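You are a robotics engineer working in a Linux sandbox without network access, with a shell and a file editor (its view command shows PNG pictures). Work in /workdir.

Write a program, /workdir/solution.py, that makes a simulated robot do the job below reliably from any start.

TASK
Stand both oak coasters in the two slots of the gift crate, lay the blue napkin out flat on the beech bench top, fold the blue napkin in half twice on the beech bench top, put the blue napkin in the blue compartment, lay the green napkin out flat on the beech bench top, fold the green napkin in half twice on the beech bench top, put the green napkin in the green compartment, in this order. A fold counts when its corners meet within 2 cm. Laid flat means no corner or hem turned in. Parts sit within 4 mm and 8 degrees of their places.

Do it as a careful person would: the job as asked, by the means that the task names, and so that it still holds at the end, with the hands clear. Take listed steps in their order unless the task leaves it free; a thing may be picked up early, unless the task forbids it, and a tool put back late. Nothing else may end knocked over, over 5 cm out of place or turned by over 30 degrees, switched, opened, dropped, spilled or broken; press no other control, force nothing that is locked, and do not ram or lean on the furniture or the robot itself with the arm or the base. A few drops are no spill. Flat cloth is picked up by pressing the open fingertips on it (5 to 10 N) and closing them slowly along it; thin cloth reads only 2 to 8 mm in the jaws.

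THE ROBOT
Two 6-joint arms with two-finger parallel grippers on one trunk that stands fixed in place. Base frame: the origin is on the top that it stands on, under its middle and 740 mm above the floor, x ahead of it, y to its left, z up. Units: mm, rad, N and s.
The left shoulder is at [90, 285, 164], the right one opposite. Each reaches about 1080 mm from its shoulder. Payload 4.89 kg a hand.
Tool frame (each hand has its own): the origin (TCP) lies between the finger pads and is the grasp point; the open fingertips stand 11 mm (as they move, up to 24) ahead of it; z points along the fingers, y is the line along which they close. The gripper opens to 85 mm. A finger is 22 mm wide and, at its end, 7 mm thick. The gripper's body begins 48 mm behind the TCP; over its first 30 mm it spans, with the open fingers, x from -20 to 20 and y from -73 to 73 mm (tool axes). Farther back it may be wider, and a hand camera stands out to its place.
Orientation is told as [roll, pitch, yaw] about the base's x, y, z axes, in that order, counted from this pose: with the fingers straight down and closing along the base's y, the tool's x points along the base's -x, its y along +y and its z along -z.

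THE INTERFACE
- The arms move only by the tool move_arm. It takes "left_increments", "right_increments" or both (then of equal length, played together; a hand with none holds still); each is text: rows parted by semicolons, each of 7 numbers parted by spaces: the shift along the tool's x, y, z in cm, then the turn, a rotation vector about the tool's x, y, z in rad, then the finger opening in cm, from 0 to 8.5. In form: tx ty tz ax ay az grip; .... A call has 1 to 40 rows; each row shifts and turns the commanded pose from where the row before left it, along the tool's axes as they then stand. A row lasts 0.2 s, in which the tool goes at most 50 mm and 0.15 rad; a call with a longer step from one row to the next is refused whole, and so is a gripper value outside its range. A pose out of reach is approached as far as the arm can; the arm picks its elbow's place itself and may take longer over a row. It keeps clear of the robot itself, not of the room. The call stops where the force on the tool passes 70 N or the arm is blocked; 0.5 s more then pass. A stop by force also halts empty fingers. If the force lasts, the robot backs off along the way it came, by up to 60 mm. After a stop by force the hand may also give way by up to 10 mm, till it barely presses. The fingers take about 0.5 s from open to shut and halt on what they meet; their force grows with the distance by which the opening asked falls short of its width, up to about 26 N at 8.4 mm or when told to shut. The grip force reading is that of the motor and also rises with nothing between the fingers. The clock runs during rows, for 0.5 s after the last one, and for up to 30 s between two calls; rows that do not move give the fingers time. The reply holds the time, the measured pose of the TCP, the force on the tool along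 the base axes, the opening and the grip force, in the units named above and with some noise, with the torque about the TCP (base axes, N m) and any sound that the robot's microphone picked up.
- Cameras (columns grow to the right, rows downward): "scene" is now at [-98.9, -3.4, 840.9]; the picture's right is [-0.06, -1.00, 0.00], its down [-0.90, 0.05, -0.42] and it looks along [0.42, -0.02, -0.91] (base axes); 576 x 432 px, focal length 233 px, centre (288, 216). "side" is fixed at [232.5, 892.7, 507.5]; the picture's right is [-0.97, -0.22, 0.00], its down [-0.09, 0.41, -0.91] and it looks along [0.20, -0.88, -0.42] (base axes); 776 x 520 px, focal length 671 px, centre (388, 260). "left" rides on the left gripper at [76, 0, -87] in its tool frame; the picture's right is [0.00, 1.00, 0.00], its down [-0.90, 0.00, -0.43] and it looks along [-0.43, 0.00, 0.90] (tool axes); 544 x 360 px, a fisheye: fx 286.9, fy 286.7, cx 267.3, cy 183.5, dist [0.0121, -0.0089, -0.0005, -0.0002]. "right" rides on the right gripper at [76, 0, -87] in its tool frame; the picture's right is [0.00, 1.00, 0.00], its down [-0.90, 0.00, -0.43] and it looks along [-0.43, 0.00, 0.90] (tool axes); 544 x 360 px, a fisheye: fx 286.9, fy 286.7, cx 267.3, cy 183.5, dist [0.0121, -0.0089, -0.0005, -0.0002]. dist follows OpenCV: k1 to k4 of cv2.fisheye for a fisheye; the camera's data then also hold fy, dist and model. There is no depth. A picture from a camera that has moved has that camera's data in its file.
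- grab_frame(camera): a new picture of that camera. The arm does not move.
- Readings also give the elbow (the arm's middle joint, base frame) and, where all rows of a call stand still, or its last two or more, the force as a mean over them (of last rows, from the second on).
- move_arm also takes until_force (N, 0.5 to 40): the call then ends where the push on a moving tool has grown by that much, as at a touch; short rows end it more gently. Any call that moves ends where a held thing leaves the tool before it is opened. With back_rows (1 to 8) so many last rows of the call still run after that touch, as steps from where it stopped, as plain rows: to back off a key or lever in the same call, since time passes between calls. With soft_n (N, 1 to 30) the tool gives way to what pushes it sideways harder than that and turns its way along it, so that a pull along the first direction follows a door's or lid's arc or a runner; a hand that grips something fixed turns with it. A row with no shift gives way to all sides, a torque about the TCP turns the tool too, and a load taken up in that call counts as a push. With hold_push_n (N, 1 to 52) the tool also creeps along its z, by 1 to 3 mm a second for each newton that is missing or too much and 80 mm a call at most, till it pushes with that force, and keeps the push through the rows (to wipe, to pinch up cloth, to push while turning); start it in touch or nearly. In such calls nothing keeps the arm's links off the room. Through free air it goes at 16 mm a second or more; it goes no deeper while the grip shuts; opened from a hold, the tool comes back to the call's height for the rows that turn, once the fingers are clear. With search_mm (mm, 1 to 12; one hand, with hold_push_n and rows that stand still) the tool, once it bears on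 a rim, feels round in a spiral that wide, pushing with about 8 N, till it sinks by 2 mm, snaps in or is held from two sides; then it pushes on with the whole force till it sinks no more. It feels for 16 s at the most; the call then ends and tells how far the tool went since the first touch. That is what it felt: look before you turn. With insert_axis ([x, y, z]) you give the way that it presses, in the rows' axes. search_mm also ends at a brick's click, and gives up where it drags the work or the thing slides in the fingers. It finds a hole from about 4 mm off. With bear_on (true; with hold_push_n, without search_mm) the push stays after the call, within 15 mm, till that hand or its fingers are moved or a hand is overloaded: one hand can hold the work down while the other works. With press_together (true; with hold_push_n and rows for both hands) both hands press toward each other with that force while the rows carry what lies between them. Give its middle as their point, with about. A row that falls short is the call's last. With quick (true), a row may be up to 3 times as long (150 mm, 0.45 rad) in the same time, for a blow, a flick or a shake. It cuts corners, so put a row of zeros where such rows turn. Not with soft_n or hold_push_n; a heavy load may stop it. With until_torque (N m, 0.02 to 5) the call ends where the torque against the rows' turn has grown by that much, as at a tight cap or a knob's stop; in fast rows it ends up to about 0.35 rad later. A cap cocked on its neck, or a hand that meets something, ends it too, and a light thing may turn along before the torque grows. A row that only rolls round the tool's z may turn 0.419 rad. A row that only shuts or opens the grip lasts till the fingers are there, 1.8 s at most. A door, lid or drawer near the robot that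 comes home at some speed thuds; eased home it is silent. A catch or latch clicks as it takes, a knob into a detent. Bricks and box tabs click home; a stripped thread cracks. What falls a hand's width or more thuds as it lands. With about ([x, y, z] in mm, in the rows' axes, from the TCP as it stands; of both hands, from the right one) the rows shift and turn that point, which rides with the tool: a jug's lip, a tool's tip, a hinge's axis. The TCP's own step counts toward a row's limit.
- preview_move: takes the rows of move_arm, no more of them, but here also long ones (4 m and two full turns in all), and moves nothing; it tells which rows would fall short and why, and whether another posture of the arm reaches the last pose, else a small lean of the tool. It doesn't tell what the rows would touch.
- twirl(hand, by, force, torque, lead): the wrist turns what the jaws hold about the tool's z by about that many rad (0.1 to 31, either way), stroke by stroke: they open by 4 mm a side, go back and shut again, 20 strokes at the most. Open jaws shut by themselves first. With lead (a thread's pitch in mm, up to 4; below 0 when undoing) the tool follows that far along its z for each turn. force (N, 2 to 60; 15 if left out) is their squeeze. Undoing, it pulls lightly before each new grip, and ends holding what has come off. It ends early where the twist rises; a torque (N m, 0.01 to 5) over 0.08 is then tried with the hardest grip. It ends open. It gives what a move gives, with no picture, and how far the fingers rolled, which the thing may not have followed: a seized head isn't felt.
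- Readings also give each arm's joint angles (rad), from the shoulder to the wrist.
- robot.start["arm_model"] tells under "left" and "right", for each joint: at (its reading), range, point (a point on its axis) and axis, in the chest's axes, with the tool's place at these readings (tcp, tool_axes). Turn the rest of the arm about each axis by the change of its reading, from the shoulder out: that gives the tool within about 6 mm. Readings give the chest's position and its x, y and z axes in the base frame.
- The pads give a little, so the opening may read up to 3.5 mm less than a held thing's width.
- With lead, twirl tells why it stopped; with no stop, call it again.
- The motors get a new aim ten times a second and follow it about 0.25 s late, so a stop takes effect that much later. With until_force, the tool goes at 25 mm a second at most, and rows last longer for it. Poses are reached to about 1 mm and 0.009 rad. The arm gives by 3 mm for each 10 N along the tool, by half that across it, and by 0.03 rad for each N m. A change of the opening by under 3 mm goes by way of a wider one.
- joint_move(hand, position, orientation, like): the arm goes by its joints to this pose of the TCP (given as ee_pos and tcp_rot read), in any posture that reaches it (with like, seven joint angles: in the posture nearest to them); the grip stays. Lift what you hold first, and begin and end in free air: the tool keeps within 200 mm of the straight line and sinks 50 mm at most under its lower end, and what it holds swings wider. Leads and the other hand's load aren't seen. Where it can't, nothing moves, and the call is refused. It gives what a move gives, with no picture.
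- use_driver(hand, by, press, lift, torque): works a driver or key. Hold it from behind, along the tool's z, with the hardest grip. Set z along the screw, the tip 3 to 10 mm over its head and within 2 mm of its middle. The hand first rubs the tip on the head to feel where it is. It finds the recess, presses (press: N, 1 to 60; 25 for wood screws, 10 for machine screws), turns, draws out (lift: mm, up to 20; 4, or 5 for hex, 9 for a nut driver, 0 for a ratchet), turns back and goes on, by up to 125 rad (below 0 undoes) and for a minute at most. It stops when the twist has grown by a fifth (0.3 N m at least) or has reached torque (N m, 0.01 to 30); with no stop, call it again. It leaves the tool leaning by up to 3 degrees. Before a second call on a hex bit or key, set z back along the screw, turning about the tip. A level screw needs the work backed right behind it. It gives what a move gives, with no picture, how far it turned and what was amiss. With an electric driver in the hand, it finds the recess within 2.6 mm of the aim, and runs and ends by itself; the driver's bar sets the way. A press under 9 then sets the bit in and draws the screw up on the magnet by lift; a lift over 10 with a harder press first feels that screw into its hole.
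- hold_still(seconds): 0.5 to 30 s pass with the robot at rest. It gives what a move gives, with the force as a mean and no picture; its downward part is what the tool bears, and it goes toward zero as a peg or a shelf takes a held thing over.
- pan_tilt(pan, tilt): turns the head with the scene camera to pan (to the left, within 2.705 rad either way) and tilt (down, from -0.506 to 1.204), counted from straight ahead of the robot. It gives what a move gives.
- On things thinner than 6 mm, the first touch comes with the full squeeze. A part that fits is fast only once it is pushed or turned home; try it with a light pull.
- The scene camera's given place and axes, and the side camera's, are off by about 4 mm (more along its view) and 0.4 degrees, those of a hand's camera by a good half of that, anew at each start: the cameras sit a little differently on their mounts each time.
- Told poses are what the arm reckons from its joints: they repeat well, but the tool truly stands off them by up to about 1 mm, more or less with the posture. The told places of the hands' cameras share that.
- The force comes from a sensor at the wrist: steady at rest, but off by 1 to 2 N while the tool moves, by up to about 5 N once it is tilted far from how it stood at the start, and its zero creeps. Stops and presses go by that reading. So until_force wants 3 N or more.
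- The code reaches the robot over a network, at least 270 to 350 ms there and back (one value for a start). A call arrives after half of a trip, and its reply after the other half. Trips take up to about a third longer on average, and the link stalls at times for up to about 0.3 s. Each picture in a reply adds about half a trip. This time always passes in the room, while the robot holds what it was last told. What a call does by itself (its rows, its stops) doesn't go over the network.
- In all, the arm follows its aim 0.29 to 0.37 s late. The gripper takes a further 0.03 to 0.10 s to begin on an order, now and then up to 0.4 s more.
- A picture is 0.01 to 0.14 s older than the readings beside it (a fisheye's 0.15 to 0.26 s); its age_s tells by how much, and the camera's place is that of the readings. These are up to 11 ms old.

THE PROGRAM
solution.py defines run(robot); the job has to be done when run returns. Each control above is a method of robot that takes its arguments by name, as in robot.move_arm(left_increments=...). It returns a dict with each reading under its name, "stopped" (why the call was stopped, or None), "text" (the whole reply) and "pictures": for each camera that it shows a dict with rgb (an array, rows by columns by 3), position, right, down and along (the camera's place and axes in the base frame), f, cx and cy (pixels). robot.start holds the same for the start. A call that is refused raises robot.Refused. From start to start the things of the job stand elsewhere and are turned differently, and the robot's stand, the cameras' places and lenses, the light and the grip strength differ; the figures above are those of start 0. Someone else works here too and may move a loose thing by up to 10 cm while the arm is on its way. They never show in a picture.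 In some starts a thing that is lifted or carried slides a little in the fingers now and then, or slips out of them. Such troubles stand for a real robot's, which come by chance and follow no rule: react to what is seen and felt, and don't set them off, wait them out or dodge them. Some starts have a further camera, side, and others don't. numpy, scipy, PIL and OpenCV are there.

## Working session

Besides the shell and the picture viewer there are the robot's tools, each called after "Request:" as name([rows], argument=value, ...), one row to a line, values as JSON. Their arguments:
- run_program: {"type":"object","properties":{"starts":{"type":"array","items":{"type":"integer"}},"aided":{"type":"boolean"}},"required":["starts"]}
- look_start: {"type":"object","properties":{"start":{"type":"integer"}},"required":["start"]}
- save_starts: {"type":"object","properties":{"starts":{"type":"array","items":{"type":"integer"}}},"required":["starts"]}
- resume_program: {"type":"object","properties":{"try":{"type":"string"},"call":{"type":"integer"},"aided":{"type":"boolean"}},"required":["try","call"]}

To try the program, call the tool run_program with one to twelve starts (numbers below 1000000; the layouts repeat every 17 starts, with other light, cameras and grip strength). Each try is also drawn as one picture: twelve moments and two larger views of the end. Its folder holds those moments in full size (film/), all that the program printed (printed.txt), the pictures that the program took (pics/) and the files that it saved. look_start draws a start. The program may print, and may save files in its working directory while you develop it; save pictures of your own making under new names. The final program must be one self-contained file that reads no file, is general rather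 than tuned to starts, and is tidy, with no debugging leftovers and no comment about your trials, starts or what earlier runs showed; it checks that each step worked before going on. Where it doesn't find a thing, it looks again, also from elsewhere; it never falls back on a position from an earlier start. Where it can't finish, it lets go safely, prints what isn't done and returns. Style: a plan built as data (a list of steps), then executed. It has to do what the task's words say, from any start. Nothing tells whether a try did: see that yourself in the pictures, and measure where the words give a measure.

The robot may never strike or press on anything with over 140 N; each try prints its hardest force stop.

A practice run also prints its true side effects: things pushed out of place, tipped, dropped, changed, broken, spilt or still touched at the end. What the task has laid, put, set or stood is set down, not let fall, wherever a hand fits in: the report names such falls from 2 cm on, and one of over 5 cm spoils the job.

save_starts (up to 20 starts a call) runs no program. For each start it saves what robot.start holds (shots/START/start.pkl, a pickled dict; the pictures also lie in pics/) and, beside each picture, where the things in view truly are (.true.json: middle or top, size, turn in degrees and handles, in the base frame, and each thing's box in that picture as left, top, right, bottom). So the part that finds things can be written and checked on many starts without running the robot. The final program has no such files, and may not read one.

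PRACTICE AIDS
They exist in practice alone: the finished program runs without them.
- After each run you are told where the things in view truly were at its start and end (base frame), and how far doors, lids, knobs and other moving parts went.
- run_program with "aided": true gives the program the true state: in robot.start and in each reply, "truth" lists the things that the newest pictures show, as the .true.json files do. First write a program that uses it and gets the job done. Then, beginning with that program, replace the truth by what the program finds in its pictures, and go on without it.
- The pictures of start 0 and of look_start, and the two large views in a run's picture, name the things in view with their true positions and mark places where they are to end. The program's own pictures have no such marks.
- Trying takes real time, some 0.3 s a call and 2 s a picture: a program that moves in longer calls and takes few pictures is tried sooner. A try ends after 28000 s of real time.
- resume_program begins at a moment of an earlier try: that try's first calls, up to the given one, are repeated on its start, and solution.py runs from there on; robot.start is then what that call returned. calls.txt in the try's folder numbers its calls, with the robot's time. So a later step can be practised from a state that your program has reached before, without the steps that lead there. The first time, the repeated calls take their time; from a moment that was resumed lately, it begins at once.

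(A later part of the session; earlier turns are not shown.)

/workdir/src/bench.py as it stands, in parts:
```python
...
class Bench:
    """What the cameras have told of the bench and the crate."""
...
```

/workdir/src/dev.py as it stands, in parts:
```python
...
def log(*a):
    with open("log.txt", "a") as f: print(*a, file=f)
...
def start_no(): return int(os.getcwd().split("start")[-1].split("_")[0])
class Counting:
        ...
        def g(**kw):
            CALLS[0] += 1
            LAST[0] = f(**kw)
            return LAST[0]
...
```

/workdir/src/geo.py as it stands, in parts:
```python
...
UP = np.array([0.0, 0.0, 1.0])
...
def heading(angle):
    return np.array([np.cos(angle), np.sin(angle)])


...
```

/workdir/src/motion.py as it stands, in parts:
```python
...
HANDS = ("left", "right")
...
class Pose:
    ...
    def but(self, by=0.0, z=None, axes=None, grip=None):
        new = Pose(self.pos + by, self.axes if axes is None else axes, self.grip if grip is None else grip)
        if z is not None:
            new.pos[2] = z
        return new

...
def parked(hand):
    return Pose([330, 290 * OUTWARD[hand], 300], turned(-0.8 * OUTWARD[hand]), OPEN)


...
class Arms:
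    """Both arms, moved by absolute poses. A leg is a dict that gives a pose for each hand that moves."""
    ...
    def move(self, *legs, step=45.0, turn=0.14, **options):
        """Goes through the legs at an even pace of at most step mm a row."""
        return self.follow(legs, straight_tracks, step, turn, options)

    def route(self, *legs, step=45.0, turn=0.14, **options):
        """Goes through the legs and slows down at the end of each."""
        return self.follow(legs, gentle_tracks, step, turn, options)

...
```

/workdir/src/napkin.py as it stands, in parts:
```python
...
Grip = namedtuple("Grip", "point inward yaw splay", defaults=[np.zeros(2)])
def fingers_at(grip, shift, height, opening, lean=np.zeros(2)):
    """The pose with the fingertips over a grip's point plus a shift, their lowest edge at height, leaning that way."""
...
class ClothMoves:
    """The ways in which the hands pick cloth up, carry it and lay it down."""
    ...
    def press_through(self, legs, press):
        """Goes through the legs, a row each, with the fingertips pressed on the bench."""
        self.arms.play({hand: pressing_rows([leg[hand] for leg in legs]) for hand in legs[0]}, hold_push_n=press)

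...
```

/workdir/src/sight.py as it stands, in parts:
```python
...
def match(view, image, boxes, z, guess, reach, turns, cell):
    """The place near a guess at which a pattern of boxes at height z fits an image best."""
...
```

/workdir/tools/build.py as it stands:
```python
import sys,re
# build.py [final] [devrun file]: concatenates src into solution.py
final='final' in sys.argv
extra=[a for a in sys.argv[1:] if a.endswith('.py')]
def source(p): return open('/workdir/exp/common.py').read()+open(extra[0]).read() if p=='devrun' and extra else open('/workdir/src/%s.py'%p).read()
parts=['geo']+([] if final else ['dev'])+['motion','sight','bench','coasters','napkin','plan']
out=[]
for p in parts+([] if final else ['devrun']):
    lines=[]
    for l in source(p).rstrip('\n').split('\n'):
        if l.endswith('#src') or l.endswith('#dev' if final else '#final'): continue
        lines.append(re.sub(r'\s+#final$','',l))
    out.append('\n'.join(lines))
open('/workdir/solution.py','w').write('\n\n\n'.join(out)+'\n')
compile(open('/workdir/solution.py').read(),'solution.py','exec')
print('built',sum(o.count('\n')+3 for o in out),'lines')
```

```bash
cd /workdir; cat tools/rel.py; sed -n 262,290p src/napkin.py; python3 tools/rel.py 049 halved,ironed,quartered,stowed
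```

```text
import sys,re,glob,numpy as np
# rel.py run tag,tag,...: corners NB,NT,FT relative to FB, for each napkin
tags=sys.argv[2].split(',')
for d in sorted(glob.glob('/workdir/runs/%s_*'%sys.argv[1]),key=lambda d:int(d.split('start')[1])):
    line=''
    for l in open(d+'/log.txt'):
        if l.startswith('VAR'):
            if '|' in line: print(line)
            line=d.split('start')[1]+l[4]+' '+(re.sub(r"[{}' ]|\.0|'inset': \d+|'hem_tip': \d+",'',l[l.index('{'):].strip()) if len(sys.argv)>3 else '')
        m=re.match(r'T ([a-z ]+) (\[\[.*\]\]) gap (\d+) open (\S+) (\S+)',l)
        if l.startswith('TROUBLE') and '|' in line: line+=' !'+l[8:30].strip()
        if m and m[1] in tags:
            c=np.array(eval(m[2])); f=lambda v:','.join(str(int(x)) for x in v)
            if m[1] in('halved','gripped','raised'): line+=' |%s N %s F %s'%(m[1][:4],f(c[1]-c[0]),f(c[3]-c[2]))+(' o%s/%s'%(m[4],m[5]) if m[1]!='halved' else '')
            else: line+=' |%s %s %s %s g%s'%(m[1][:4],f(c[0]-c[2]),f(c[1]-c[2]),f(c[3]-c[2]),m[3])
    if '|' in line: print(line)
        self.arms.move(at(0.1, 25), at(0.35, 58), step=12)
        tell(self.arms, "raised", list(starts)[:1])  #dev
        self.arms.move(at(0.6, 62, lean / 3), at(0.88, 34, lean), at(1, land, lean), step=12)
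        tell(self.arms, "landed", list(starts)[:1])  #dev
        self.arms.holding.clear()
        self.arms.move(at(1, land + 2, lean, 8), at(1, land + 4, lean, 18), at(1, land + 36, lean, 18, 36 * lean), step=6)
        self.arms.route({hand: self.arms.aim[hand].but(z=130) for hand in starts})

    def carry(self, hand, start, end, path, level):
        """Lifts a folded napkin by the edge that is pinched and draws it down along a path of (way left, height)."""
        def at(grip, back, height):
            return {hand: fingers_at(grip, grip.inward * back, height, 0)}

        top = path[0][1]
        self.arms.move(at(start, 3, 25), at(start, 25, 80), at(start, 45, 135), step=12)
        tell(self.arms, "lifted", [hand])  #dev
        self.arms.route(at(start, 55, top), at(end, *path[0]), at(end, *path[1]), step=30)
        self.arms.move(*[at(end, *point) for point in path[2:]], at(end, 0, level + 7), step=12)
        tell(self.arms, "lowered", [hand])  #dev
        self.unpinch({hand: end}, BITE - 6, slide=1.0, level=level + 2)

    def set_down(self):
        """Lays whatever cloth is still held on the bench, with one hand."""
        arms = self.arms
        aloft = [hand for hand in arms.holding if arms.aim[hand].pos[2] > 70]
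        holder = max(aloft, key=lambda hand: arms.aim[hand].pos[2], default=None)
        arms.holding = {holder: CLOTH_HOLD} if holder else {}
        if holder:
            arms.park([OTHER[holder]])
108b  |halv N 5,3,4 F -1,-3,3 |iron -14,-2,8 -14,-3,7 -1,-3,1 g16 |quar 3,-2,10 8,0,9 26,-2,7 g27 |stow -31,5,-7 -17,8,-6 0,-2,1 g33
108g  |halv N 4,0,5 F 2,-16,2 |iron -22,0,20 -49,8,11 4,-15,3 g58 |quar -48,38,10 -8,55,2 12,-13,0 g79 |stow -39,43,13 6,38,3 -3,-15,1 g69
109b  |halv N 2,-2,9 F -4,0,1 |iron -6,3,12 -4,-1,3 -1,-1,0 g14 |quar 46,-25,2 45,-32,0 28,-26,0 g55 |stow -4,-6,7 -5,-12,3 -2,-4,0 g13
110b  |halv N 22,6,4 F 3,-37,1 |iron 17,-18,2 -3,-4,1 5,-41,0 g41 |quar 17,-20,0 -2,-4,3 12,-41,0 g43 |stow -6,7,-5 -10,14,-13 -10,-25,-16 g39
110g  |halv N 10,1,8 F 4,8,-10 |iron -127,125,-10 23,61,-5 11,5,-6 g183 |quar -138,96,10 5,26,3 12,4,-1 g176 |stow -146,59,-30 2,-18,6 9,-34,7 g185
111b  |halv N -12,-1,3 F -13,-34,0 |iron -10,-17,13 -17,-22,10 0,-28,0 g30 |quar -25,-22,3 -6,-13,3 0,-28,0 g33 |stow -31,-30,3 -12,-20,3 -3,-33,0 g43
111g  |halv N 0,0,1 F -6,-3,15 |iron -11,-7,8 -6,4,10 0,-1,4 g15 |quar -2,-2,7 -1,3,8 2,0,0 g9 |stow -11,3,9 -8,8,10 -3,2,2 g15
112b  |halv N 5,-3,5 F 0,-1,13 |iron -26,-1,15 -10,17,2 0,-3,6 g30 |quar -3,-2,13 12,-1,6 19,-9,8 g24 |stow -36,-2,-1 -23,-2,-6 -9,-3,11 g36
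112g  |halv N -13,29,11 F -23,18,8 |iron 4,12,-2 19,37,-9 -8,6,1 g43 |quar 1,14,-7 36,49,-8 -6,11,-1 g61 |stow -26,0,-9 -1,34,-12 -19,9,-3 g42
114b  |halv N 10,2,8 F 3,20,1 |iron -119,98,7 -21,-1,7 6,16,1 g154 |quar -120,73,20 2,17,9 17,7,0 g153 |stow -143,78,28 -31,7,2 -2,-1,0 g165
114g  |halv N 3,-4,6 F 2,-1,0 |iron -96,-85,5 -7,-7,5 2,-1,0 g129 |quar -100,-74,8 -5,5,3 2,6,0 g130 |stow -116,-68,19 -7,4,2 -1,4,0 g137
116b  |halv N -15,2,2 F -14,-64,0 |iron -45,-60,13 -17,-61,5 -14,-57,0 g76 |quar -48,-52,14 -18,-53,1 -12,-51,-1 g72 |stow -39,-77,-21 -6,-67,-22 0,-51,-10 g89
116g  |halv N -8,-15,6 F -42,-32,0 |iron -16,-14,8 0,-15,12 -40,-34,0 g52 |quar -13,-11,12 -4,-15,15 -32,-33,0 g46 |stow -31,2,-9 -17,-7,-1 -37,-27,-16 g49
117b  |halv N 5,1,1 F 0,2,7 |iron -23,0,16 -8,6,6 1,3,9 g28 |quar -22,3,14 -7,16,6 -2,3,12 g26 |stow -31,2,-2 -14,15,-7 -7,0,5 g31
117g  |halv N 5,-1,7 F 1,2,2 |iron -17,-6,3 -12,-2,6 2,-1,1 g20 |quar -23,-1,3 -13,5,9 3,0,3 g26 |stow -40,9,-8 -25,9,-2 -6,8,-2 g42
118b  |halv N 7,-4,-2 F 13,-8,10 |iron 9,-6,6 24,-9,7 16,-8,0 g27 |quar 14,-23,5 26,-20,13 7,-8,2 g35 |stow -24,-20,2 -13,-14,15 -27,-6,1 g31
118g  |halv N 6,-2,7 F 0,-1,12 |iron -23,-19,26 -14,5,10 2,-1,10 g40 |quar -9,-20,19 -27,-2,15 -2,2,4 g31 |stow -20,-6,17 -16,8,-3 0,-2,2 g27
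119b  |halv N 2,7,10 F -3,-6,0 |iron -5,10,10 -2,-3,2 -1,-5,0 g18 |quar -10,12,4 -1,-3,3 0,-5,0 g20 |stow -8,5,-11 0,2,2 -1,0,0 g16
119g  |halv N 8,2,6 F 3,-2,1 |iron -11,-4,4 -8,0,3 4,-1,1 g16 |quar 44,4,4 56,4,2 62,2,0 g62 |stow -31,14,-9 -17,10,-8 -5,6,-11 g35
```

```bash
cd /workdir; for s in 108 109 111 112 117 118 119; do echo == $s; grep -E "^T (ironed|quartered|regripped|lifted|lowered|stowed)|^VAR|unpinched" runs/049_start$s/log.txt | python3 -c "
import sys,re,numpy as np
on=False
for l in sys.stdin:
    if l.startswith('VAR'): print(l.strip()); on=False; continue
    m=re.match(r'T ([a-z ]+) (\[\[.*\]\]) gap (\d+) open (\S+) (\S+)',l)
    if m:
        if m[1]=='quartered': on=True
        if not on: continue
        c=np.array(eval(m[2])); f=lambda v:','.join(str(int(x)) for x in v)
        print('  %-10s FB %s | %s %s %s g%s o%s/%s'%(m[1],f(c[2]),f(c[0]-c[2]),f(c[1]-c[2]),f(c[3]-c[2]),m[3],m[4],m[5]))
"; done
```

```text
== 108
VAR blue {}
  quartered  FB 302,-35,1 | 3,-2,10 8,0,9 26,-2,7 g27 o84.4/85.1
  regripped  FB 304,-47,1 | -2,1,14 4,0,15 21,-4,13 g25 o84.4/8.4
  lifted     FB 266,-11,13 | 29,0,40 13,-7,25 9,-13,4 g49 o84.4/6.1
  lowered    FB 558,-178,23 | -27,7,-7 -17,7,-7 0,-3,1 g30 o84.4/6.1
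  stowed     FB 558,-179,21 | -31,5,-7 -17,8,-6 0,-2,1 g33 o84.4/82.8
VAR green {'flap': 8.0, 'press2': 10.0, 'drop_iron': 3.0, 'inset': 34.0}
  quartered  FB 255,7,2 | -48,38,10 -8,55,2 12,-13,0 g79 o83.6/84.4
  regripped  FB 255,17,10 | -50,37,5 -15,55,-4 11,-9,-8 g77 o3.4/84.4
  lifted     FB 201,0,37 | 23,59,52 12,48,-6 21,9,-8 g82 o3.0/84.4
  lowered    FB 546,86,8 | -39,42,12 8,36,4 -2,-14,1 g68 o3.4/84.4
  stowed     FB 546,86,8 | -39,43,13 6,38,3 -3,-15,1 g69 o37.2/84.4
== 109
VAR blue {'flap': 8.0, 'press2': 10.0, 'inset': 34.0}
  quartered  FB 253,-21,1 | 46,-25,2 45,-32,0 28,-26,0 g55 o83.9/85.3
  regripped  FB 253,-21,0 | 45,-28,4 44,-34,1 29,-29,1 g56 o83.9/8.3
  lifted     FB 263,-47,52 | 13,0,-1 3,-8,-1 3,0,-4 g13 o83.9/7.9
  lowered    FB 536,-171,7 | -3,-3,8 -4,-10,4 -2,-3,0 g11 o83.9/7.9
  stowed     FB 534,-170,7 | -4,-6,7 -5,-12,3 -2,-4,0 g13 o83.9/85.3
VAR green {'drop_iron': 3.0, 'extra': 'bend_back'}
== 111
VAR blue {'flap': 8.0, 'press2': 10.0, 'drop_iron': 3.0}
  quartered  FB 320,-35,1 | -25,-22,3 -6,-13,3 0,-28,0 g33 o84.0/85.2
  regripped  FB 317,-40,1 | -26,-21,3 -6,-13,3 -1,-28,0 g34 o84.0/6.5
  lifted     FB 278,-16,22 | 15,-28,36 16,-19,14 10,-30,3 g48 o84.0/3.2
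  lowered    FB 550,-150,7 | -32,-29,4 -12,-18,4 -3,-32,0 g43 o84.0/3.2
  stowed     FB 549,-149,7 | -31,-30,3 -12,-20,3 -3,-33,0 g43 o84.0/82.8
VAR green {'inset': 34.0}
  quartered  FB 310,53,7 | -2,-2,7 -1,3,8 2,0,0 g9 o83.6/84.0
  regripped  FB 306,58,6 | -2,-2,8 -1,3,9 2,0,1 g10 o4.4/84.0
  lifted     FB 284,40,28 | 23,-3,17 25,1,15 19,-2,10 g29 o4.4/84.0
  lowered    FB 548,117,13 | -10,1,8 -9,6,8 -3,1,2 g13 o4.4/84.0
  stowed     FB 546,116,11 | -11,3,9 -8,8,10 -3,2,2 g15 o36.7/84.0
== 112
VAR blue {'inset': 34.0}
  quartered  FB 297,-50,1 | -3,-2,13 12,-1,6 19,-9,8 g24 o84.4/85.2
  regripped  FB 295,-57,1 | -2,1,12 12,-2,5 19,-11,7 g25 o84.4/8.0
  lifted     FB 265,-45,26 | 34,-7,36 21,-7,21 30,-5,-2 g50 o84.4/5.2
  lowered    FB 559,-272,23 | -33,-1,-4 -22,-2,-8 -8,-4,8 g33 o84.4/5.2
  stowed     FB 559,-273,20 | -36,-2,-1 -23,-2,-6 -9,-3,11 g36 o84.4/83.6
VAR green {'flap': 8.0, 'press2': 10.0, 'drop_iron': 3.0, 'extra': 'bend_back'}
  quartered  FB 353,-78,9 | 1,14,-7 36,49,-8 -6,11,-1 g61 o83.2/83.2
  regripped  FB 352,-84,10 | 3,16,-9 42,49,-9 -5,13,-2 g65 o6.0/83.2
  lifted     FB 321,-44,19 | 27,-12,34 29,23,7 4,2,25 g45 o2.8/83.2
  lowered    FB 560,-69,19 | -26,0,-8 -1,34,-12 -19,9,-2 g42 o2.8/83.2
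  stowed     FB 555,-67,19 | -26,0,-9 -1,34,-12 -19,9,-3 g42 o37.6/83.2
== 117
VAR blue {'flap': 8.0, 'press2': 10.0}
  quartered  FB 326,-42,1 | -22,3,14 -7,16,6 -2,3,12 g26 o83.9/83.2
  regripped  FB 326,-44,1 | -21,3,13 -6,16,6 -1,2,11 g25 o83.9/8.3
  lifted     FB 275,-22,10 | 25,0,42 19,11,22 17,-7,11 g49 o83.9/6.5
  lowered    FB 558,-120,24 | -29,3,-1 -12,16,-7 -8,-1,3 g29 o83.9/6.8
  stowed     FB 558,-120,22 | -31,2,-2 -14,15,-7 -7,0,5 g31 o83.9/85.3
VAR green {'drop_iron': 3.0, 'inset': 34.0}
  quartered  FB 325,44,3 | -23,-1,3 -13,5,9 3,0,3 g26 o83.5/84.2
  regripped  FB 324,46,2 | -24,0,3 -13,4,9 3,0,3 g27 o6.1/84.2
  lifted     FB 282,31,17 | 15,7,47 22,5,31 7,9,10 g50 o5.8/84.2
  lowered    FB 558,166,22 | -39,9,-11 -24,8,-4 -5,7,-2 g42 o6.1/84.2
  stowed     FB 558,165,20 | -40,9,-8 -25,9,-2 -6,8,-2 g42 o37.1/84.2
== 118
VAR blue {'drop_iron': 3.0, 'inset': 34.0}
  quartered  FB 288,-16,1 | 14,-23,5 26,-20,13 7,-8,2 g35 o84.5/85.3
  regripped  FB 288,-20,1 | 12,-25,6 24,-22,14 7,-9,2 g35 o84.5/5.9
  lifted     FB 266,-12,49 | 25,-26,10 30,-20,-6 14,-13,3 g37 o84.5/3.5
  lowered    FB 552,-256,7 | -25,-20,3 -14,-14,16 -27,-6,1 g32 o84.5/3.5
  stowed     FB 550,-256,7 | -24,-20,2 -13,-14,15 -27,-6,1 g31 o84.5/83.2
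VAR green {'flap': 8.0, 'press2': 10.0, 'extra': 'bend_back'}
  quartered  FB 367,67,1 | -9,-20,19 -27,-2,15 -2,2,4 g31 o83.2/84.0
  regripped  FB 369,70,1 | -8,-22,21 -25,-4,17 -1,2,4 g31 o6.5/84.0
  lifted     FB 332,21,15 | 48,0,28 24,9,19 18,5,7 g56 o5.7/84.0
  lowered    FB 561,3,19 | -19,-9,17 -13,6,-2 0,-2,1 g27 o5.7/84.0
  stowed     FB 561,3,17 | -20,-6,17 -16,8,-3 0,-2,2 g27 o37.3/84.0
== 119
VAR blue {'flap': 8.0, 'press2': 10.0, 'drop_iron': 3.0, 'extra': 'bend_back'}
  quartered  FB 357,-70,1 | -10,12,4 -1,-3,3 0,-5,0 g20 o84.0/84.0
  regripped  FB 355,-74,1 | -9,11,4 -2,-5,2 0,-5,0 g19 o84.0/8.0
  lifted     FB 309,-24,12 | 39,1,26 34,-4,12 31,-2,10 g47 o84.0/4.0
  lowered    FB 558,-150,31 | -8,6,-9 0,3,2 0,0,0 g14 o84.0/4.0
  stowed     FB 558,-150,29 | -8,5,-11 0,2,2 -1,0,0 g16 o84.0/85.1
VAR green {}
  quartered  FB 259,45,1 | 44,4,4 56,4,2 62,2,0 g62 o83.2/84.5
  regripped  FB 260,45,1 | 42,5,3 55,5,1 61,2,0 g61 o5.6/84.5
  lifted     FB 273,36,24 | 16,16,37 19,13,21 11,10,8 g43 o2.9/84.5
  lowered    FB 558,107,20 | -30,12,-8 -18,9,-8 -5,7,-11 g33 o2.9/84.5
  stowed     FB 558,107,20 | -31,14,-9 -17,10,-8 -5,6,-11 g35 o37.6/84.5
```

```bash
cd /workdir; cat tools/crop.py; ls runs/049_start117/snaps | grep -E "regripped|lifted|lowered"
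```

```text
import sys,glob,os
from PIL import Image, ImageDraw
# crop.py cols scale x0,y0,x1,y1 run_start:pattern ...
cols,sc=int(sys.argv[1]),float(sys.argv[2]); box=[int(a) for a in sys.argv[3].split(',')]
ims=[]
for a in sys.argv[4:]:
    r,p=a.split(':'); n,s=r.split('_')
    for f in sorted(glob.glob('/workdir/runs/%s_start%s/snaps/*%s*.png'%(n,s,p))):
        i=Image.open(f).convert('RGB').crop(box); i=i.resize((int(i.width*sc),int(i.height*sc)),Image.LANCZOS)
        ImageDraw.Draw(i).text((3,3),f.split('/')[3].split('start')[1]+' '+os.path.basename(f)[:-4],fill=(255,0,255)); ims.append(i)
w,h=ims[0].size
W=Image.new('RGB',(w*cols,h*((len(ims)+cols-1)//cols)))
for k,i in enumerate(ims): W.paste(i,((k%cols)*w,(k//cols)*h))
W.save('/workdir/view/a.png')
030_regripped_right.json
030_regripped_right.png
031_lifted_right.json
031_lifted_right.png
032_lowered_right.json
032_lowered_right.png
034_regripped_right.json
034_regripped_right.png
035_lifted_right.json
035_lifted_right.png
036_lowered_right.json
036_lowered_right.png
059_regripped_left.json
059_regripped_left.png
060_lifted_left.json
060_lifted_left.png
061_lowered_left.json
061_lowered_left.png
063_regripped_left.json
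063_regripped_left.png
064_lifted_left.json
064_lifted_left.png
065_lowered_left.json
065_lowered_left.png
```

```bash
cd /workdir; python3 tools/crop.py 6 1.45 170,120,370,320 049_117:regripped 049_117:lifted 049_117:lowered 049_111:regripped 049_111:lifted 049_111:lowered
```

```text
(no output)
```

View /workdir/view/a.png

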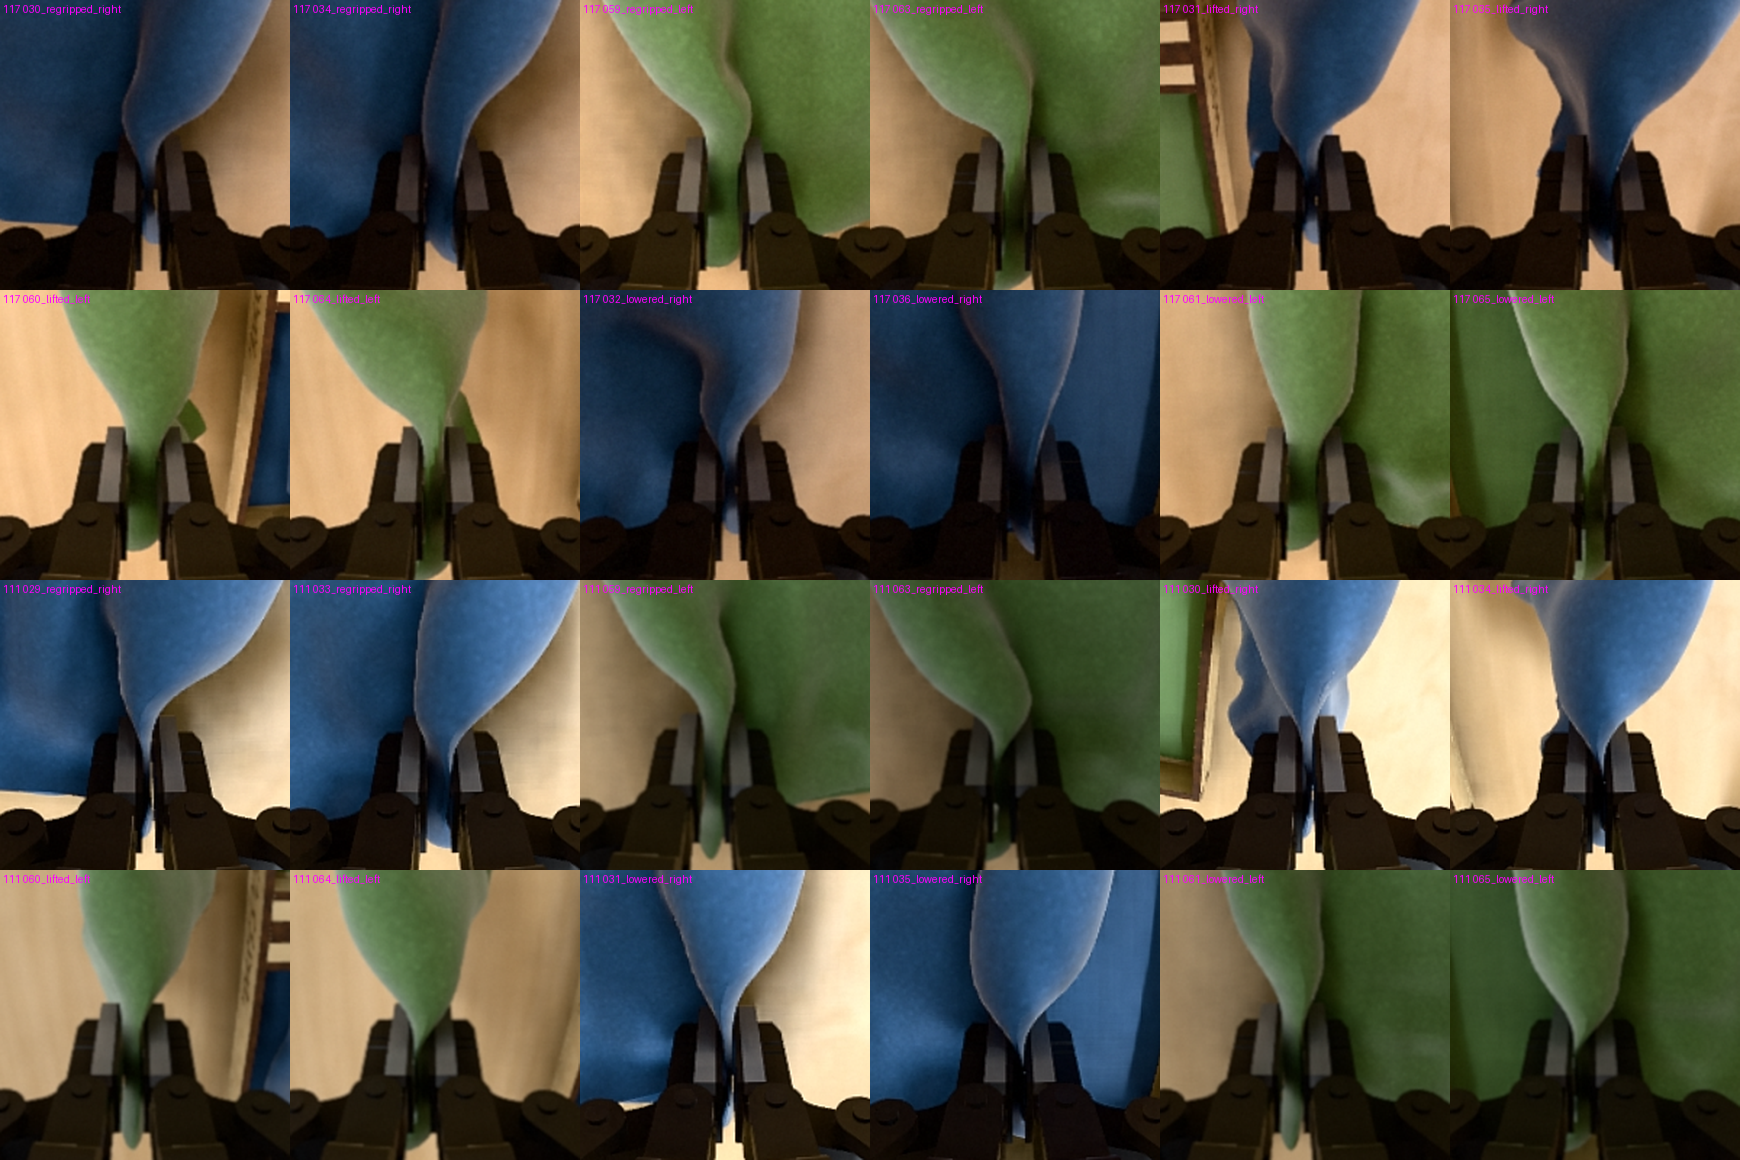

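```bash
cd /workdir; cat > exp/e52.py <<'EOF'
def run(robot):
    st = start_no(); robot = Counting(robot); k = st % 8
    arms = Arms(robot); bench = Bench(arms); moves = ClothMoves(bench)
    def G(x, y, inward, yaw, splay=(0, 0)): return Grip(np.array([x, y], float), heading(inward), yaw, np.array(splay, float))
    h = np.pi / 2
    grips = [{"left": G(140, 90, 0, -h), "right": G(140, -90, 0, h)},
             {"left": G(125, 60, h, 0, (-0.12, 0)), "right": G(330, 60, h, 0, (0.22, 0))},
             {"left": G(140, 45, 0, -h, (0, 0.12))},
             {"right": G(140, -37, 0, h, (0, -0.22))},
             {"left": G(250, 45, 0, -h, (0, 0.12)), "right": G(250, -37, 0, h, (0, -0.22))},
             {"left": G(140, 75, 0, -h, (0, 0.12)), "right": G(140, -67, 0, h, (0, -0.22))},
             {"left": G(140, 45, 0, -h, (0, 0.12)), "right": G(140, -37, 0, h, (0, -0.22))},
             {"left": G(140, 45, 0, -h, (0, 0.0)), "right": G(140, -37, 0, h, (0, -0.34))}][k]
    opening = 40.0; press = 4 if k == 6 else 8
    def at(height, gap=opening, slide=1.0): return {h: fingers_at(g, g.inward * slide * (opening - gap) / 2, height, gap) for h, g in grips.items()}
    out = []
    def rep(tag):
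        r = arms.reply
        out.append(tag + "/".join("z%.1f,f%.0f" % (r[h + "_ee_pos"][2], r[h + "_wrist_force"][2]) for h in grips))
    arms.route({h: parked(h) for h in HANDS}, at(125), at(18))
    for _ in range(5):
        try:
            arms.move(at(18), step=8); arms.move(at(3), step=8)
            moves.press_through([at(3, g) for g in [opening] * 7 + list(np.linspace(opening, 0, 9)) + [0, 0]], press)
            rep("")
        except Trouble as e: rep("STOP:")
        arms.move({h: arms.aim[h].but(by=14 * UP) for h in grips}, step=8)
    arms.move(at(40), step=8)
    log("RES", k, *out)
EOF
python3 tools/build.py exp/e52.py
```

```text
built 1578 lines
```

Request:
run_program(starts=[0,1,2,3], aided=true)

```text
start 0: the program ran to its end; ended at 50 s after 22 calls; force stops 5, the hardest at 70 N; side effects: none; picture: runs/052_start0/film.png
truly, at the start (base frame, mm): oak coaster middle [540.0, 388.0, 53.0], turned -8.0 degrees; oak coaster middle [548.0, 444.0, 53.0], turned -8.0 degrees; blue napkin middle [455.0, -278.0, 21.0], its own corners [[453.0, -302.0, 1.0], [529.0, -297.0, 2.0], [520.0, -264.0, 9.0], [360.0, -245.0, 1.0]], 23% lying open; beech bench top top [325.0, -25.0, 0.0], turned -90.0 degrees; blue compartment top [475.0, -133.0, 6.0], turned 0.0 degrees; green napkin middle [506.0, 271.0, 20.0], its own corners [[511.0, 256.0, 1.0], [576.0, 297.0, 19.0], [560.0, 266.0, 42.0], [428.0, 247.0, 6.0]], 19% lying open; green compartment top [475.0, 83.0, 6.0], turned 0.0 degrees; light switch rocker middle [735.0, 300.0, 403.0], turned to 7.0 degrees (shut -7.0, open 7.0); coaster holder middle [544.0, 416.0, 12.0], turned -8.0 degrees; plywood gift crate middle [475.0, -25.0, 18.0], turned 0.0 degrees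; door lever middle [772.0, 712.0, 281.0], turned to -0.0 degrees (shut 0.0, open 40.0); folded teal t-shirt middle [522.0, -516.0, 30.0], turned -89.0 degrees; yellow t-shirt middle [270.0, 400.0, 33.0], its own corners (two of the hem, then the upper outer ends) [[306.0, 487.0, 2.0], [178.0, 386.0, 2.0], [253.0, 363.0, 1.0], [357.0, 439.0, 1.0]], the middle of its top edge [317.0, 330.0, 10.0], 21% lying open; folded teal t-shirt middle [525.0, -514.0, 10.0], turned -91.0 degrees
truly, at the end (base frame, mm): oak coaster middle [540.0, 388.0, 53.0], turned -8.0 degrees; oak coaster middle [548.0, 444.0, 53.0], turned -8.0 degrees; blue napkin middle [455.0, -278.0, 21.0], its own corners [[453.0, -302.0, 1.0], [529.0, -297.0, 2.0], [520.0, -264.0, 9.0], [360.0, -245.0, 1.0]], 23% lying open; beech bench top top [325.0, -25.0, 0.0], turned -90.0 degrees; blue compartment top [475.0, -133.0, 6.0], turned 0.0 degrees; green napkin middle [506.0, 271.0, 20.0], its own corners [[511.0, 256.0, 1.0], [576.0, 297.0, 19.0], [560.0, 266.0, 42.0], [428.0, 247.0, 6.0]], 19% lying open; green compartment top [475.0, 83.0, 6.0], turned 0.0 degrees; yellow t-shirt middle [270.0, 400.0, 33.0], its own corners (two of the hem, then the upper outer ends) [[306.0, 487.0, 2.0], [178.0, 386.0, 2.0], [253.0, 363.0, 1.0], [357.0, 439.0, 1.0]], the middle of its top edge [317.0, 330.0, 10.0], 21% lying open; plywood gift crate middle [475.0, -25.0, 18.0], turned 0.0 degrees; red t-shirt middle [270.0, -451.0, 34.0], its own corners (two of the hem, then the upper outer ends) [[357.0, -486.0, 2.0], [258.0, -359.0, 2.0], [233.0, -434.0, 1.0], [309.0, -537.0, 1.0]], the middle of its top edge [200.0, -497.0, 10.0], 21% lying open
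truly, parts that move: light switch rocker turns from -7 (shut) to 7 (open) degrees: 7 at the start, 7 to 7 on the way, 7 at the end; door lever turns from 0 (shut) to 40 (open) degrees: -0 at the start, -0 to -0 on the way, -0 at the end

start 1: the program ran to its end; ended at 53 s after 22 calls; force stops 0; side effects: none; picture: runs/052_start1/film.png
truly, at the start (base frame, mm): oak coaster middle [513.0, 430.0, 53.0], turned -33.0 degrees; oak coaster middle [543.0, 476.0, 53.0], turned -33.0 degrees; blue napkin middle [455.0, -279.0, 21.0], its own corners [[453.0, -302.0, 1.0], [528.0, -297.0, 2.0], [520.0, -264.0, 9.0], [360.0, -245.0, 1.0]], 23% lying open; beech bench top top [325.0, -25.0, 0.0], turned -90.0 degrees; blue compartment top [475.0, -133.0, 6.0], turned 0.0 degrees; green napkin middle [490.0, 257.0, 15.0], its own corners [[489.0, 247.0, 1.0], [571.0, 254.0, 7.0], [597.0, 279.0, 1.0], [371.0, 316.0, 2.0]], 35% lying open; green compartment top [475.0, 83.0, 6.0], turned 0.0 degrees; light switch rocker middle [736.0, 300.0, 403.0], turned to 7.0 degrees (shut -7.0, open 7.0); plywood gift crate middle [475.0, -25.0, 18.0], turned 0.0 degrees; coaster holder middle [528.0, 453.0, 12.0], turned -33.0 degrees; door lever middle [772.0, 711.0, 281.0], turned to -0.0 degrees (shut 0.0, open 40.0); yellow t-shirt middle [271.0, 400.0, 33.0], its own corners (two of the hem, then the upper outer ends) [[306.0, 487.0, 2.0], [179.0, 386.0, 2.0], [253.0, 363.0, 1.0], [357.0, 439.0, 1.0]], the middle of its top edge [317.0, 329.0, 10.0], 21% lying open; folded teal t-shirt middle [522.0, -516.0, 30.0], turned -90.0 degrees; folded teal t-shirt middle [525.0, -514.0, 10.0], turned -91.0 degrees
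truly, at the end (base frame, mm): oak coaster middle [513.0, 430.0, 53.0], turned -33.0 degrees; oak coaster middle [543.0, 476.0, 53.0], turned -33.0 degrees; blue napkin middle [455.0, -279.0, 21.0], its own corners [[453.0, -302.0, 1.0], [528.0, -297.0, 2.0], [520.0, -264.0, 9.0], [360.0, -245.0, 1.0]], 23% lying open; beech bench top top [325.0, -25.0, 0.0], turned -90.0 degrees; blue compartment top [475.0, -133.0, 6.0], turned 0.0 degrees; green napkin middle [490.0, 257.0, 15.0], its own corners [[489.0, 247.0, 1.0], [571.0, 254.0, 7.0], [597.0, 279.0, 1.0], [371.0, 316.0, 2.0]], 35% lying open; green compartment top [475.0, 83.0, 6.0], turned 0.0 degrees; plywood gift crate middle [475.0, -25.0, 18.0], turned 0.0 degrees; yellow t-shirt middle [271.0, 400.0, 33.0], its own corners (two of the hem, then the upper outer ends) [[306.0, 487.0, 2.0], [179.0, 386.0, 2.0], [253.0, 363.0, 1.0], [357.0, 439.0, 1.0]], the middle of its top edge [317.0, 329.0, 10.0], 21% lying open; coaster holder middle [528.0, 453.0, 12.0], turned -33.0 degrees
truly, parts that move: light switch rocker turns from -7 (shut) to 7 (open) degrees: 7 at the start, 7 to 7 on the way, 7 at the end; door lever turns from 0 (shut) to 40 (open) degrees: -0 at the start, -0 to -0 on the way, -0 at the end

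start 2: the program ran to its end; ended at 49 s after 22 calls; force stops 2, the hardest at 70 N; side effects: none; picture: runs/052_start2/film.png
truly, at the start (base frame, mm): oak coaster middle [637.0, 383.0, 53.0], turned 27.0 degrees; oak coaster middle [612.0, 433.0, 53.0], turned 27.0 degrees; blue napkin middle [455.0, -279.0, 21.0], its own corners [[453.0, -302.0, 1.0], [528.0, -297.0, 2.0], [520.0, -264.0, 9.0], [360.0, -245.0, 1.0]], 23% lying open; beech bench top top [325.0, -25.0, 0.0], turned -90.0 degrees; blue compartment top [475.0, -133.0, 6.0], turned 0.0 degrees; green napkin middle [486.0, 285.0, 21.0], its own corners [[488.0, 272.0, 1.0], [562.0, 284.0, 2.0], [543.0, 269.0, 22.0], [405.0, 280.0, 2.0]], 19% lying open; green compartment top [475.0, 83.0, 6.0], turned 0.0 degrees; light switch rocker middle [736.0, 300.0, 403.0], turned to 7.0 degrees (shut -7.0, open 7.0); coaster holder middle [625.0, 408.0, 12.0], turned 27.0 degrees; plywood gift crate middle [475.0, -25.0, 18.0], turned 0.0 degrees; door lever middle [772.0, 711.0, 281.0], turned to -0.0 degrees (shut 0.0, open 40.0); folded teal t-shirt middle [522.0, -516.0, 30.0], turned -90.0 degrees; folded teal t-shirt middle [525.0, -514.0, 10.0], turned -91.0 degrees; yellow t-shirt middle [271.0, 400.0, 33.0], its own corners (two of the hem, then the upper outer ends) [[306.0, 487.0, 2.0], [179.0, 386.0, 2.0], [253.0, 363.0, 1.0], [357.0, 439.0, 1.0]], the middle of its top edge [317.0, 329.0, 10.0], 21% lying open
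truly, at the end (base frame, mm): oak coaster middle [637.0, 383.0, 53.0], turned 27.0 degrees; oak coaster middle [612.0, 433.0, 53.0], turned 27.0 degrees; blue napkin middle [455.0, -279.0, 21.0], its own corners [[453.0, -302.0, 1.0], [528.0, -297.0, 2.0], [520.0, -264.0, 9.0], [360.0, -245.0, 1.0]], 23% lying open; beech bench top top [325.0, -25.0, 0.0], turned -90.0 degrees; blue compartment top [475.0, -133.0, 6.0], turned 0.0 degrees; green napkin middle [486.0, 285.0, 21.0], its own corners [[488.0, 272.0, 1.0], [562.0, 284.0, 2.0], [543.0, 269.0, 22.0], [405.0, 280.0, 2.0]], 19% lying open; green compartment top [475.0, 83.0, 6.0], turned 0.0 degrees; red t-shirt middle [270.0, -451.0, 34.0], its own corners (two of the hem, then the upper outer ends) [[357.0, -486.0, 2.0], [258.0, -359.0, 2.0], [233.0, -434.0, 1.0], [309.0, -537.0, 1.0]], the middle of its top edge [200.0, -497.0, 10.0], 21% lying open; plywood gift crate middle [475.0, -25.0, 18.0], turned 0.0 degrees; yellow t-shirt middle [271.0, 400.0, 33.0], its own corners (two of the hem, then the upper outer ends) [[306.0, 487.0, 2.0], [179.0, 386.0, 2.0], [253.0, 363.0, 1.0], [357.0, 439.0, 1.0]], the middle of its top edge [317.0, 329.0, 10.0], 21% lying open; folded teal t-shirt middle [522.0, -516.0, 30.0], turned -90.0 degrees; folded teal t-shirt middle [525.0, -514.0, 10.0], turned -91.0 degrees
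truly, parts that move: light switch rocker turns from -7 (shut) to 7 (open) degrees: 7 at the start, 7 to 7 on the way, 7 at the end; door lever turns from 0 (shut) to 40 (open) degrees: -0 at the start, -0 to -0 on the way, -0 at the end

start 3: the program ran to its end; ended at 52 s after 22 calls; force stops 4, the hardest at 70 N; side effects: none; picture: runs/052_start3/film.png
truly, at the start (base frame, mm): oak coaster middle [473.0, 341.0, 53.0], turned -27.0 degrees; oak coaster middle [498.0, 391.0, 53.0], turned -27.0 degrees; blue napkin middle [455.0, -378.0, 21.0], its own corners [[453.0, -402.0, 1.0], [529.0, -397.0, 2.0], [520.0, -364.0, 9.0], [360.0, -345.0, 1.0]], 23% lying open; beech bench top top [325.0, -125.0, 0.0], turned -90.0 degrees; blue compartment top [475.0, -233.0, 6.0], turned 0.0 degrees; green napkin middle [488.0, 168.0, 20.0], its own corners [[496.0, 161.0, 1.0], [556.0, 159.0, 10.0], [562.0, 140.0, 1.0], [394.0, 210.0, 12.0]], 21% lying open; green compartment top [475.0, -17.0, 6.0], turned 0.0 degrees; light switch rocker middle [735.0, 200.0, 403.0], turned to 7.0 degrees (shut -7.0, open 7.0); folded teal t-shirt middle [522.0, -616.0, 30.0], turned -89.0 degrees; folded teal t-shirt middle [525.0, -614.0, 10.0], turned -91.0 degrees; coaster holder middle [485.0, 366.0, 12.0], turned -27.0 degrees; plywood gift crate middle [475.0, -125.0, 18.0], turned 0.0 degrees; yellow t-shirt middle [270.0, 300.0, 33.0], its own corners (two of the hem, then the upper outer ends) [[306.0, 387.0, 2.0], [179.0, 286.0, 2.0], [253.0, 263.0, 1.0], [357.0, 339.0, 1.0]], the middle of its top edge [317.0, 230.0, 10.0], 21% lying open
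truly, at the end (base frame, mm): oak coaster middle [473.0, 341.0, 53.0], turned -27.0 degrees; oak coaster middle [498.0, 391.0, 53.0], turned -27.0 degrees; blue napkin middle [455.0, -378.0, 21.0], its own corners [[453.0, -402.0, 1.0], [529.0, -397.0, 2.0], [520.0, -364.0, 9.0], [360.0, -345.0, 1.0]], 23% lying open; beech bench top top [325.0, -125.0, 0.0], turned -90.0 degrees; blue compartment top [475.0, -233.0, 6.0], turned 0.0 degrees; green napkin middle [488.0, 168.0, 20.0], its own corners [[496.0, 161.0, 1.0], [556.0, 159.0, 10.0], [562.0, 140.0, 1.0], [394.0, 210.0, 12.0]], 21% lying open; green compartment top [475.0, -17.0, 6.0], turned 0.0 degrees; yellow t-shirt middle [270.0, 300.0, 33.0], its own corners (two of the hem, then the upper outer ends) [[306.0, 387.0, 2.0], [179.0, 286.0, 2.0], [253.0, 263.0, 1.0], [357.0, 339.0, 1.0]], the middle of its top edge [317.0, 230.0, 10.0], 21% lying open; coaster holder middle [485.0, 366.0, 12.0], turned -27.0 degrees; plywood gift crate middle [475.0, -125.0, 18.0], turned 0.0 degrees; light switch rocker middle [735.0, 200.0, 403.0], turned to 7.0 degrees (shut -7.0, open 7.0)
truly, parts that move: light switch rocker turns from -7 (shut) to 7 (open) degrees: 7 at the start, 7 to 7 on the way, 7 at the end
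```

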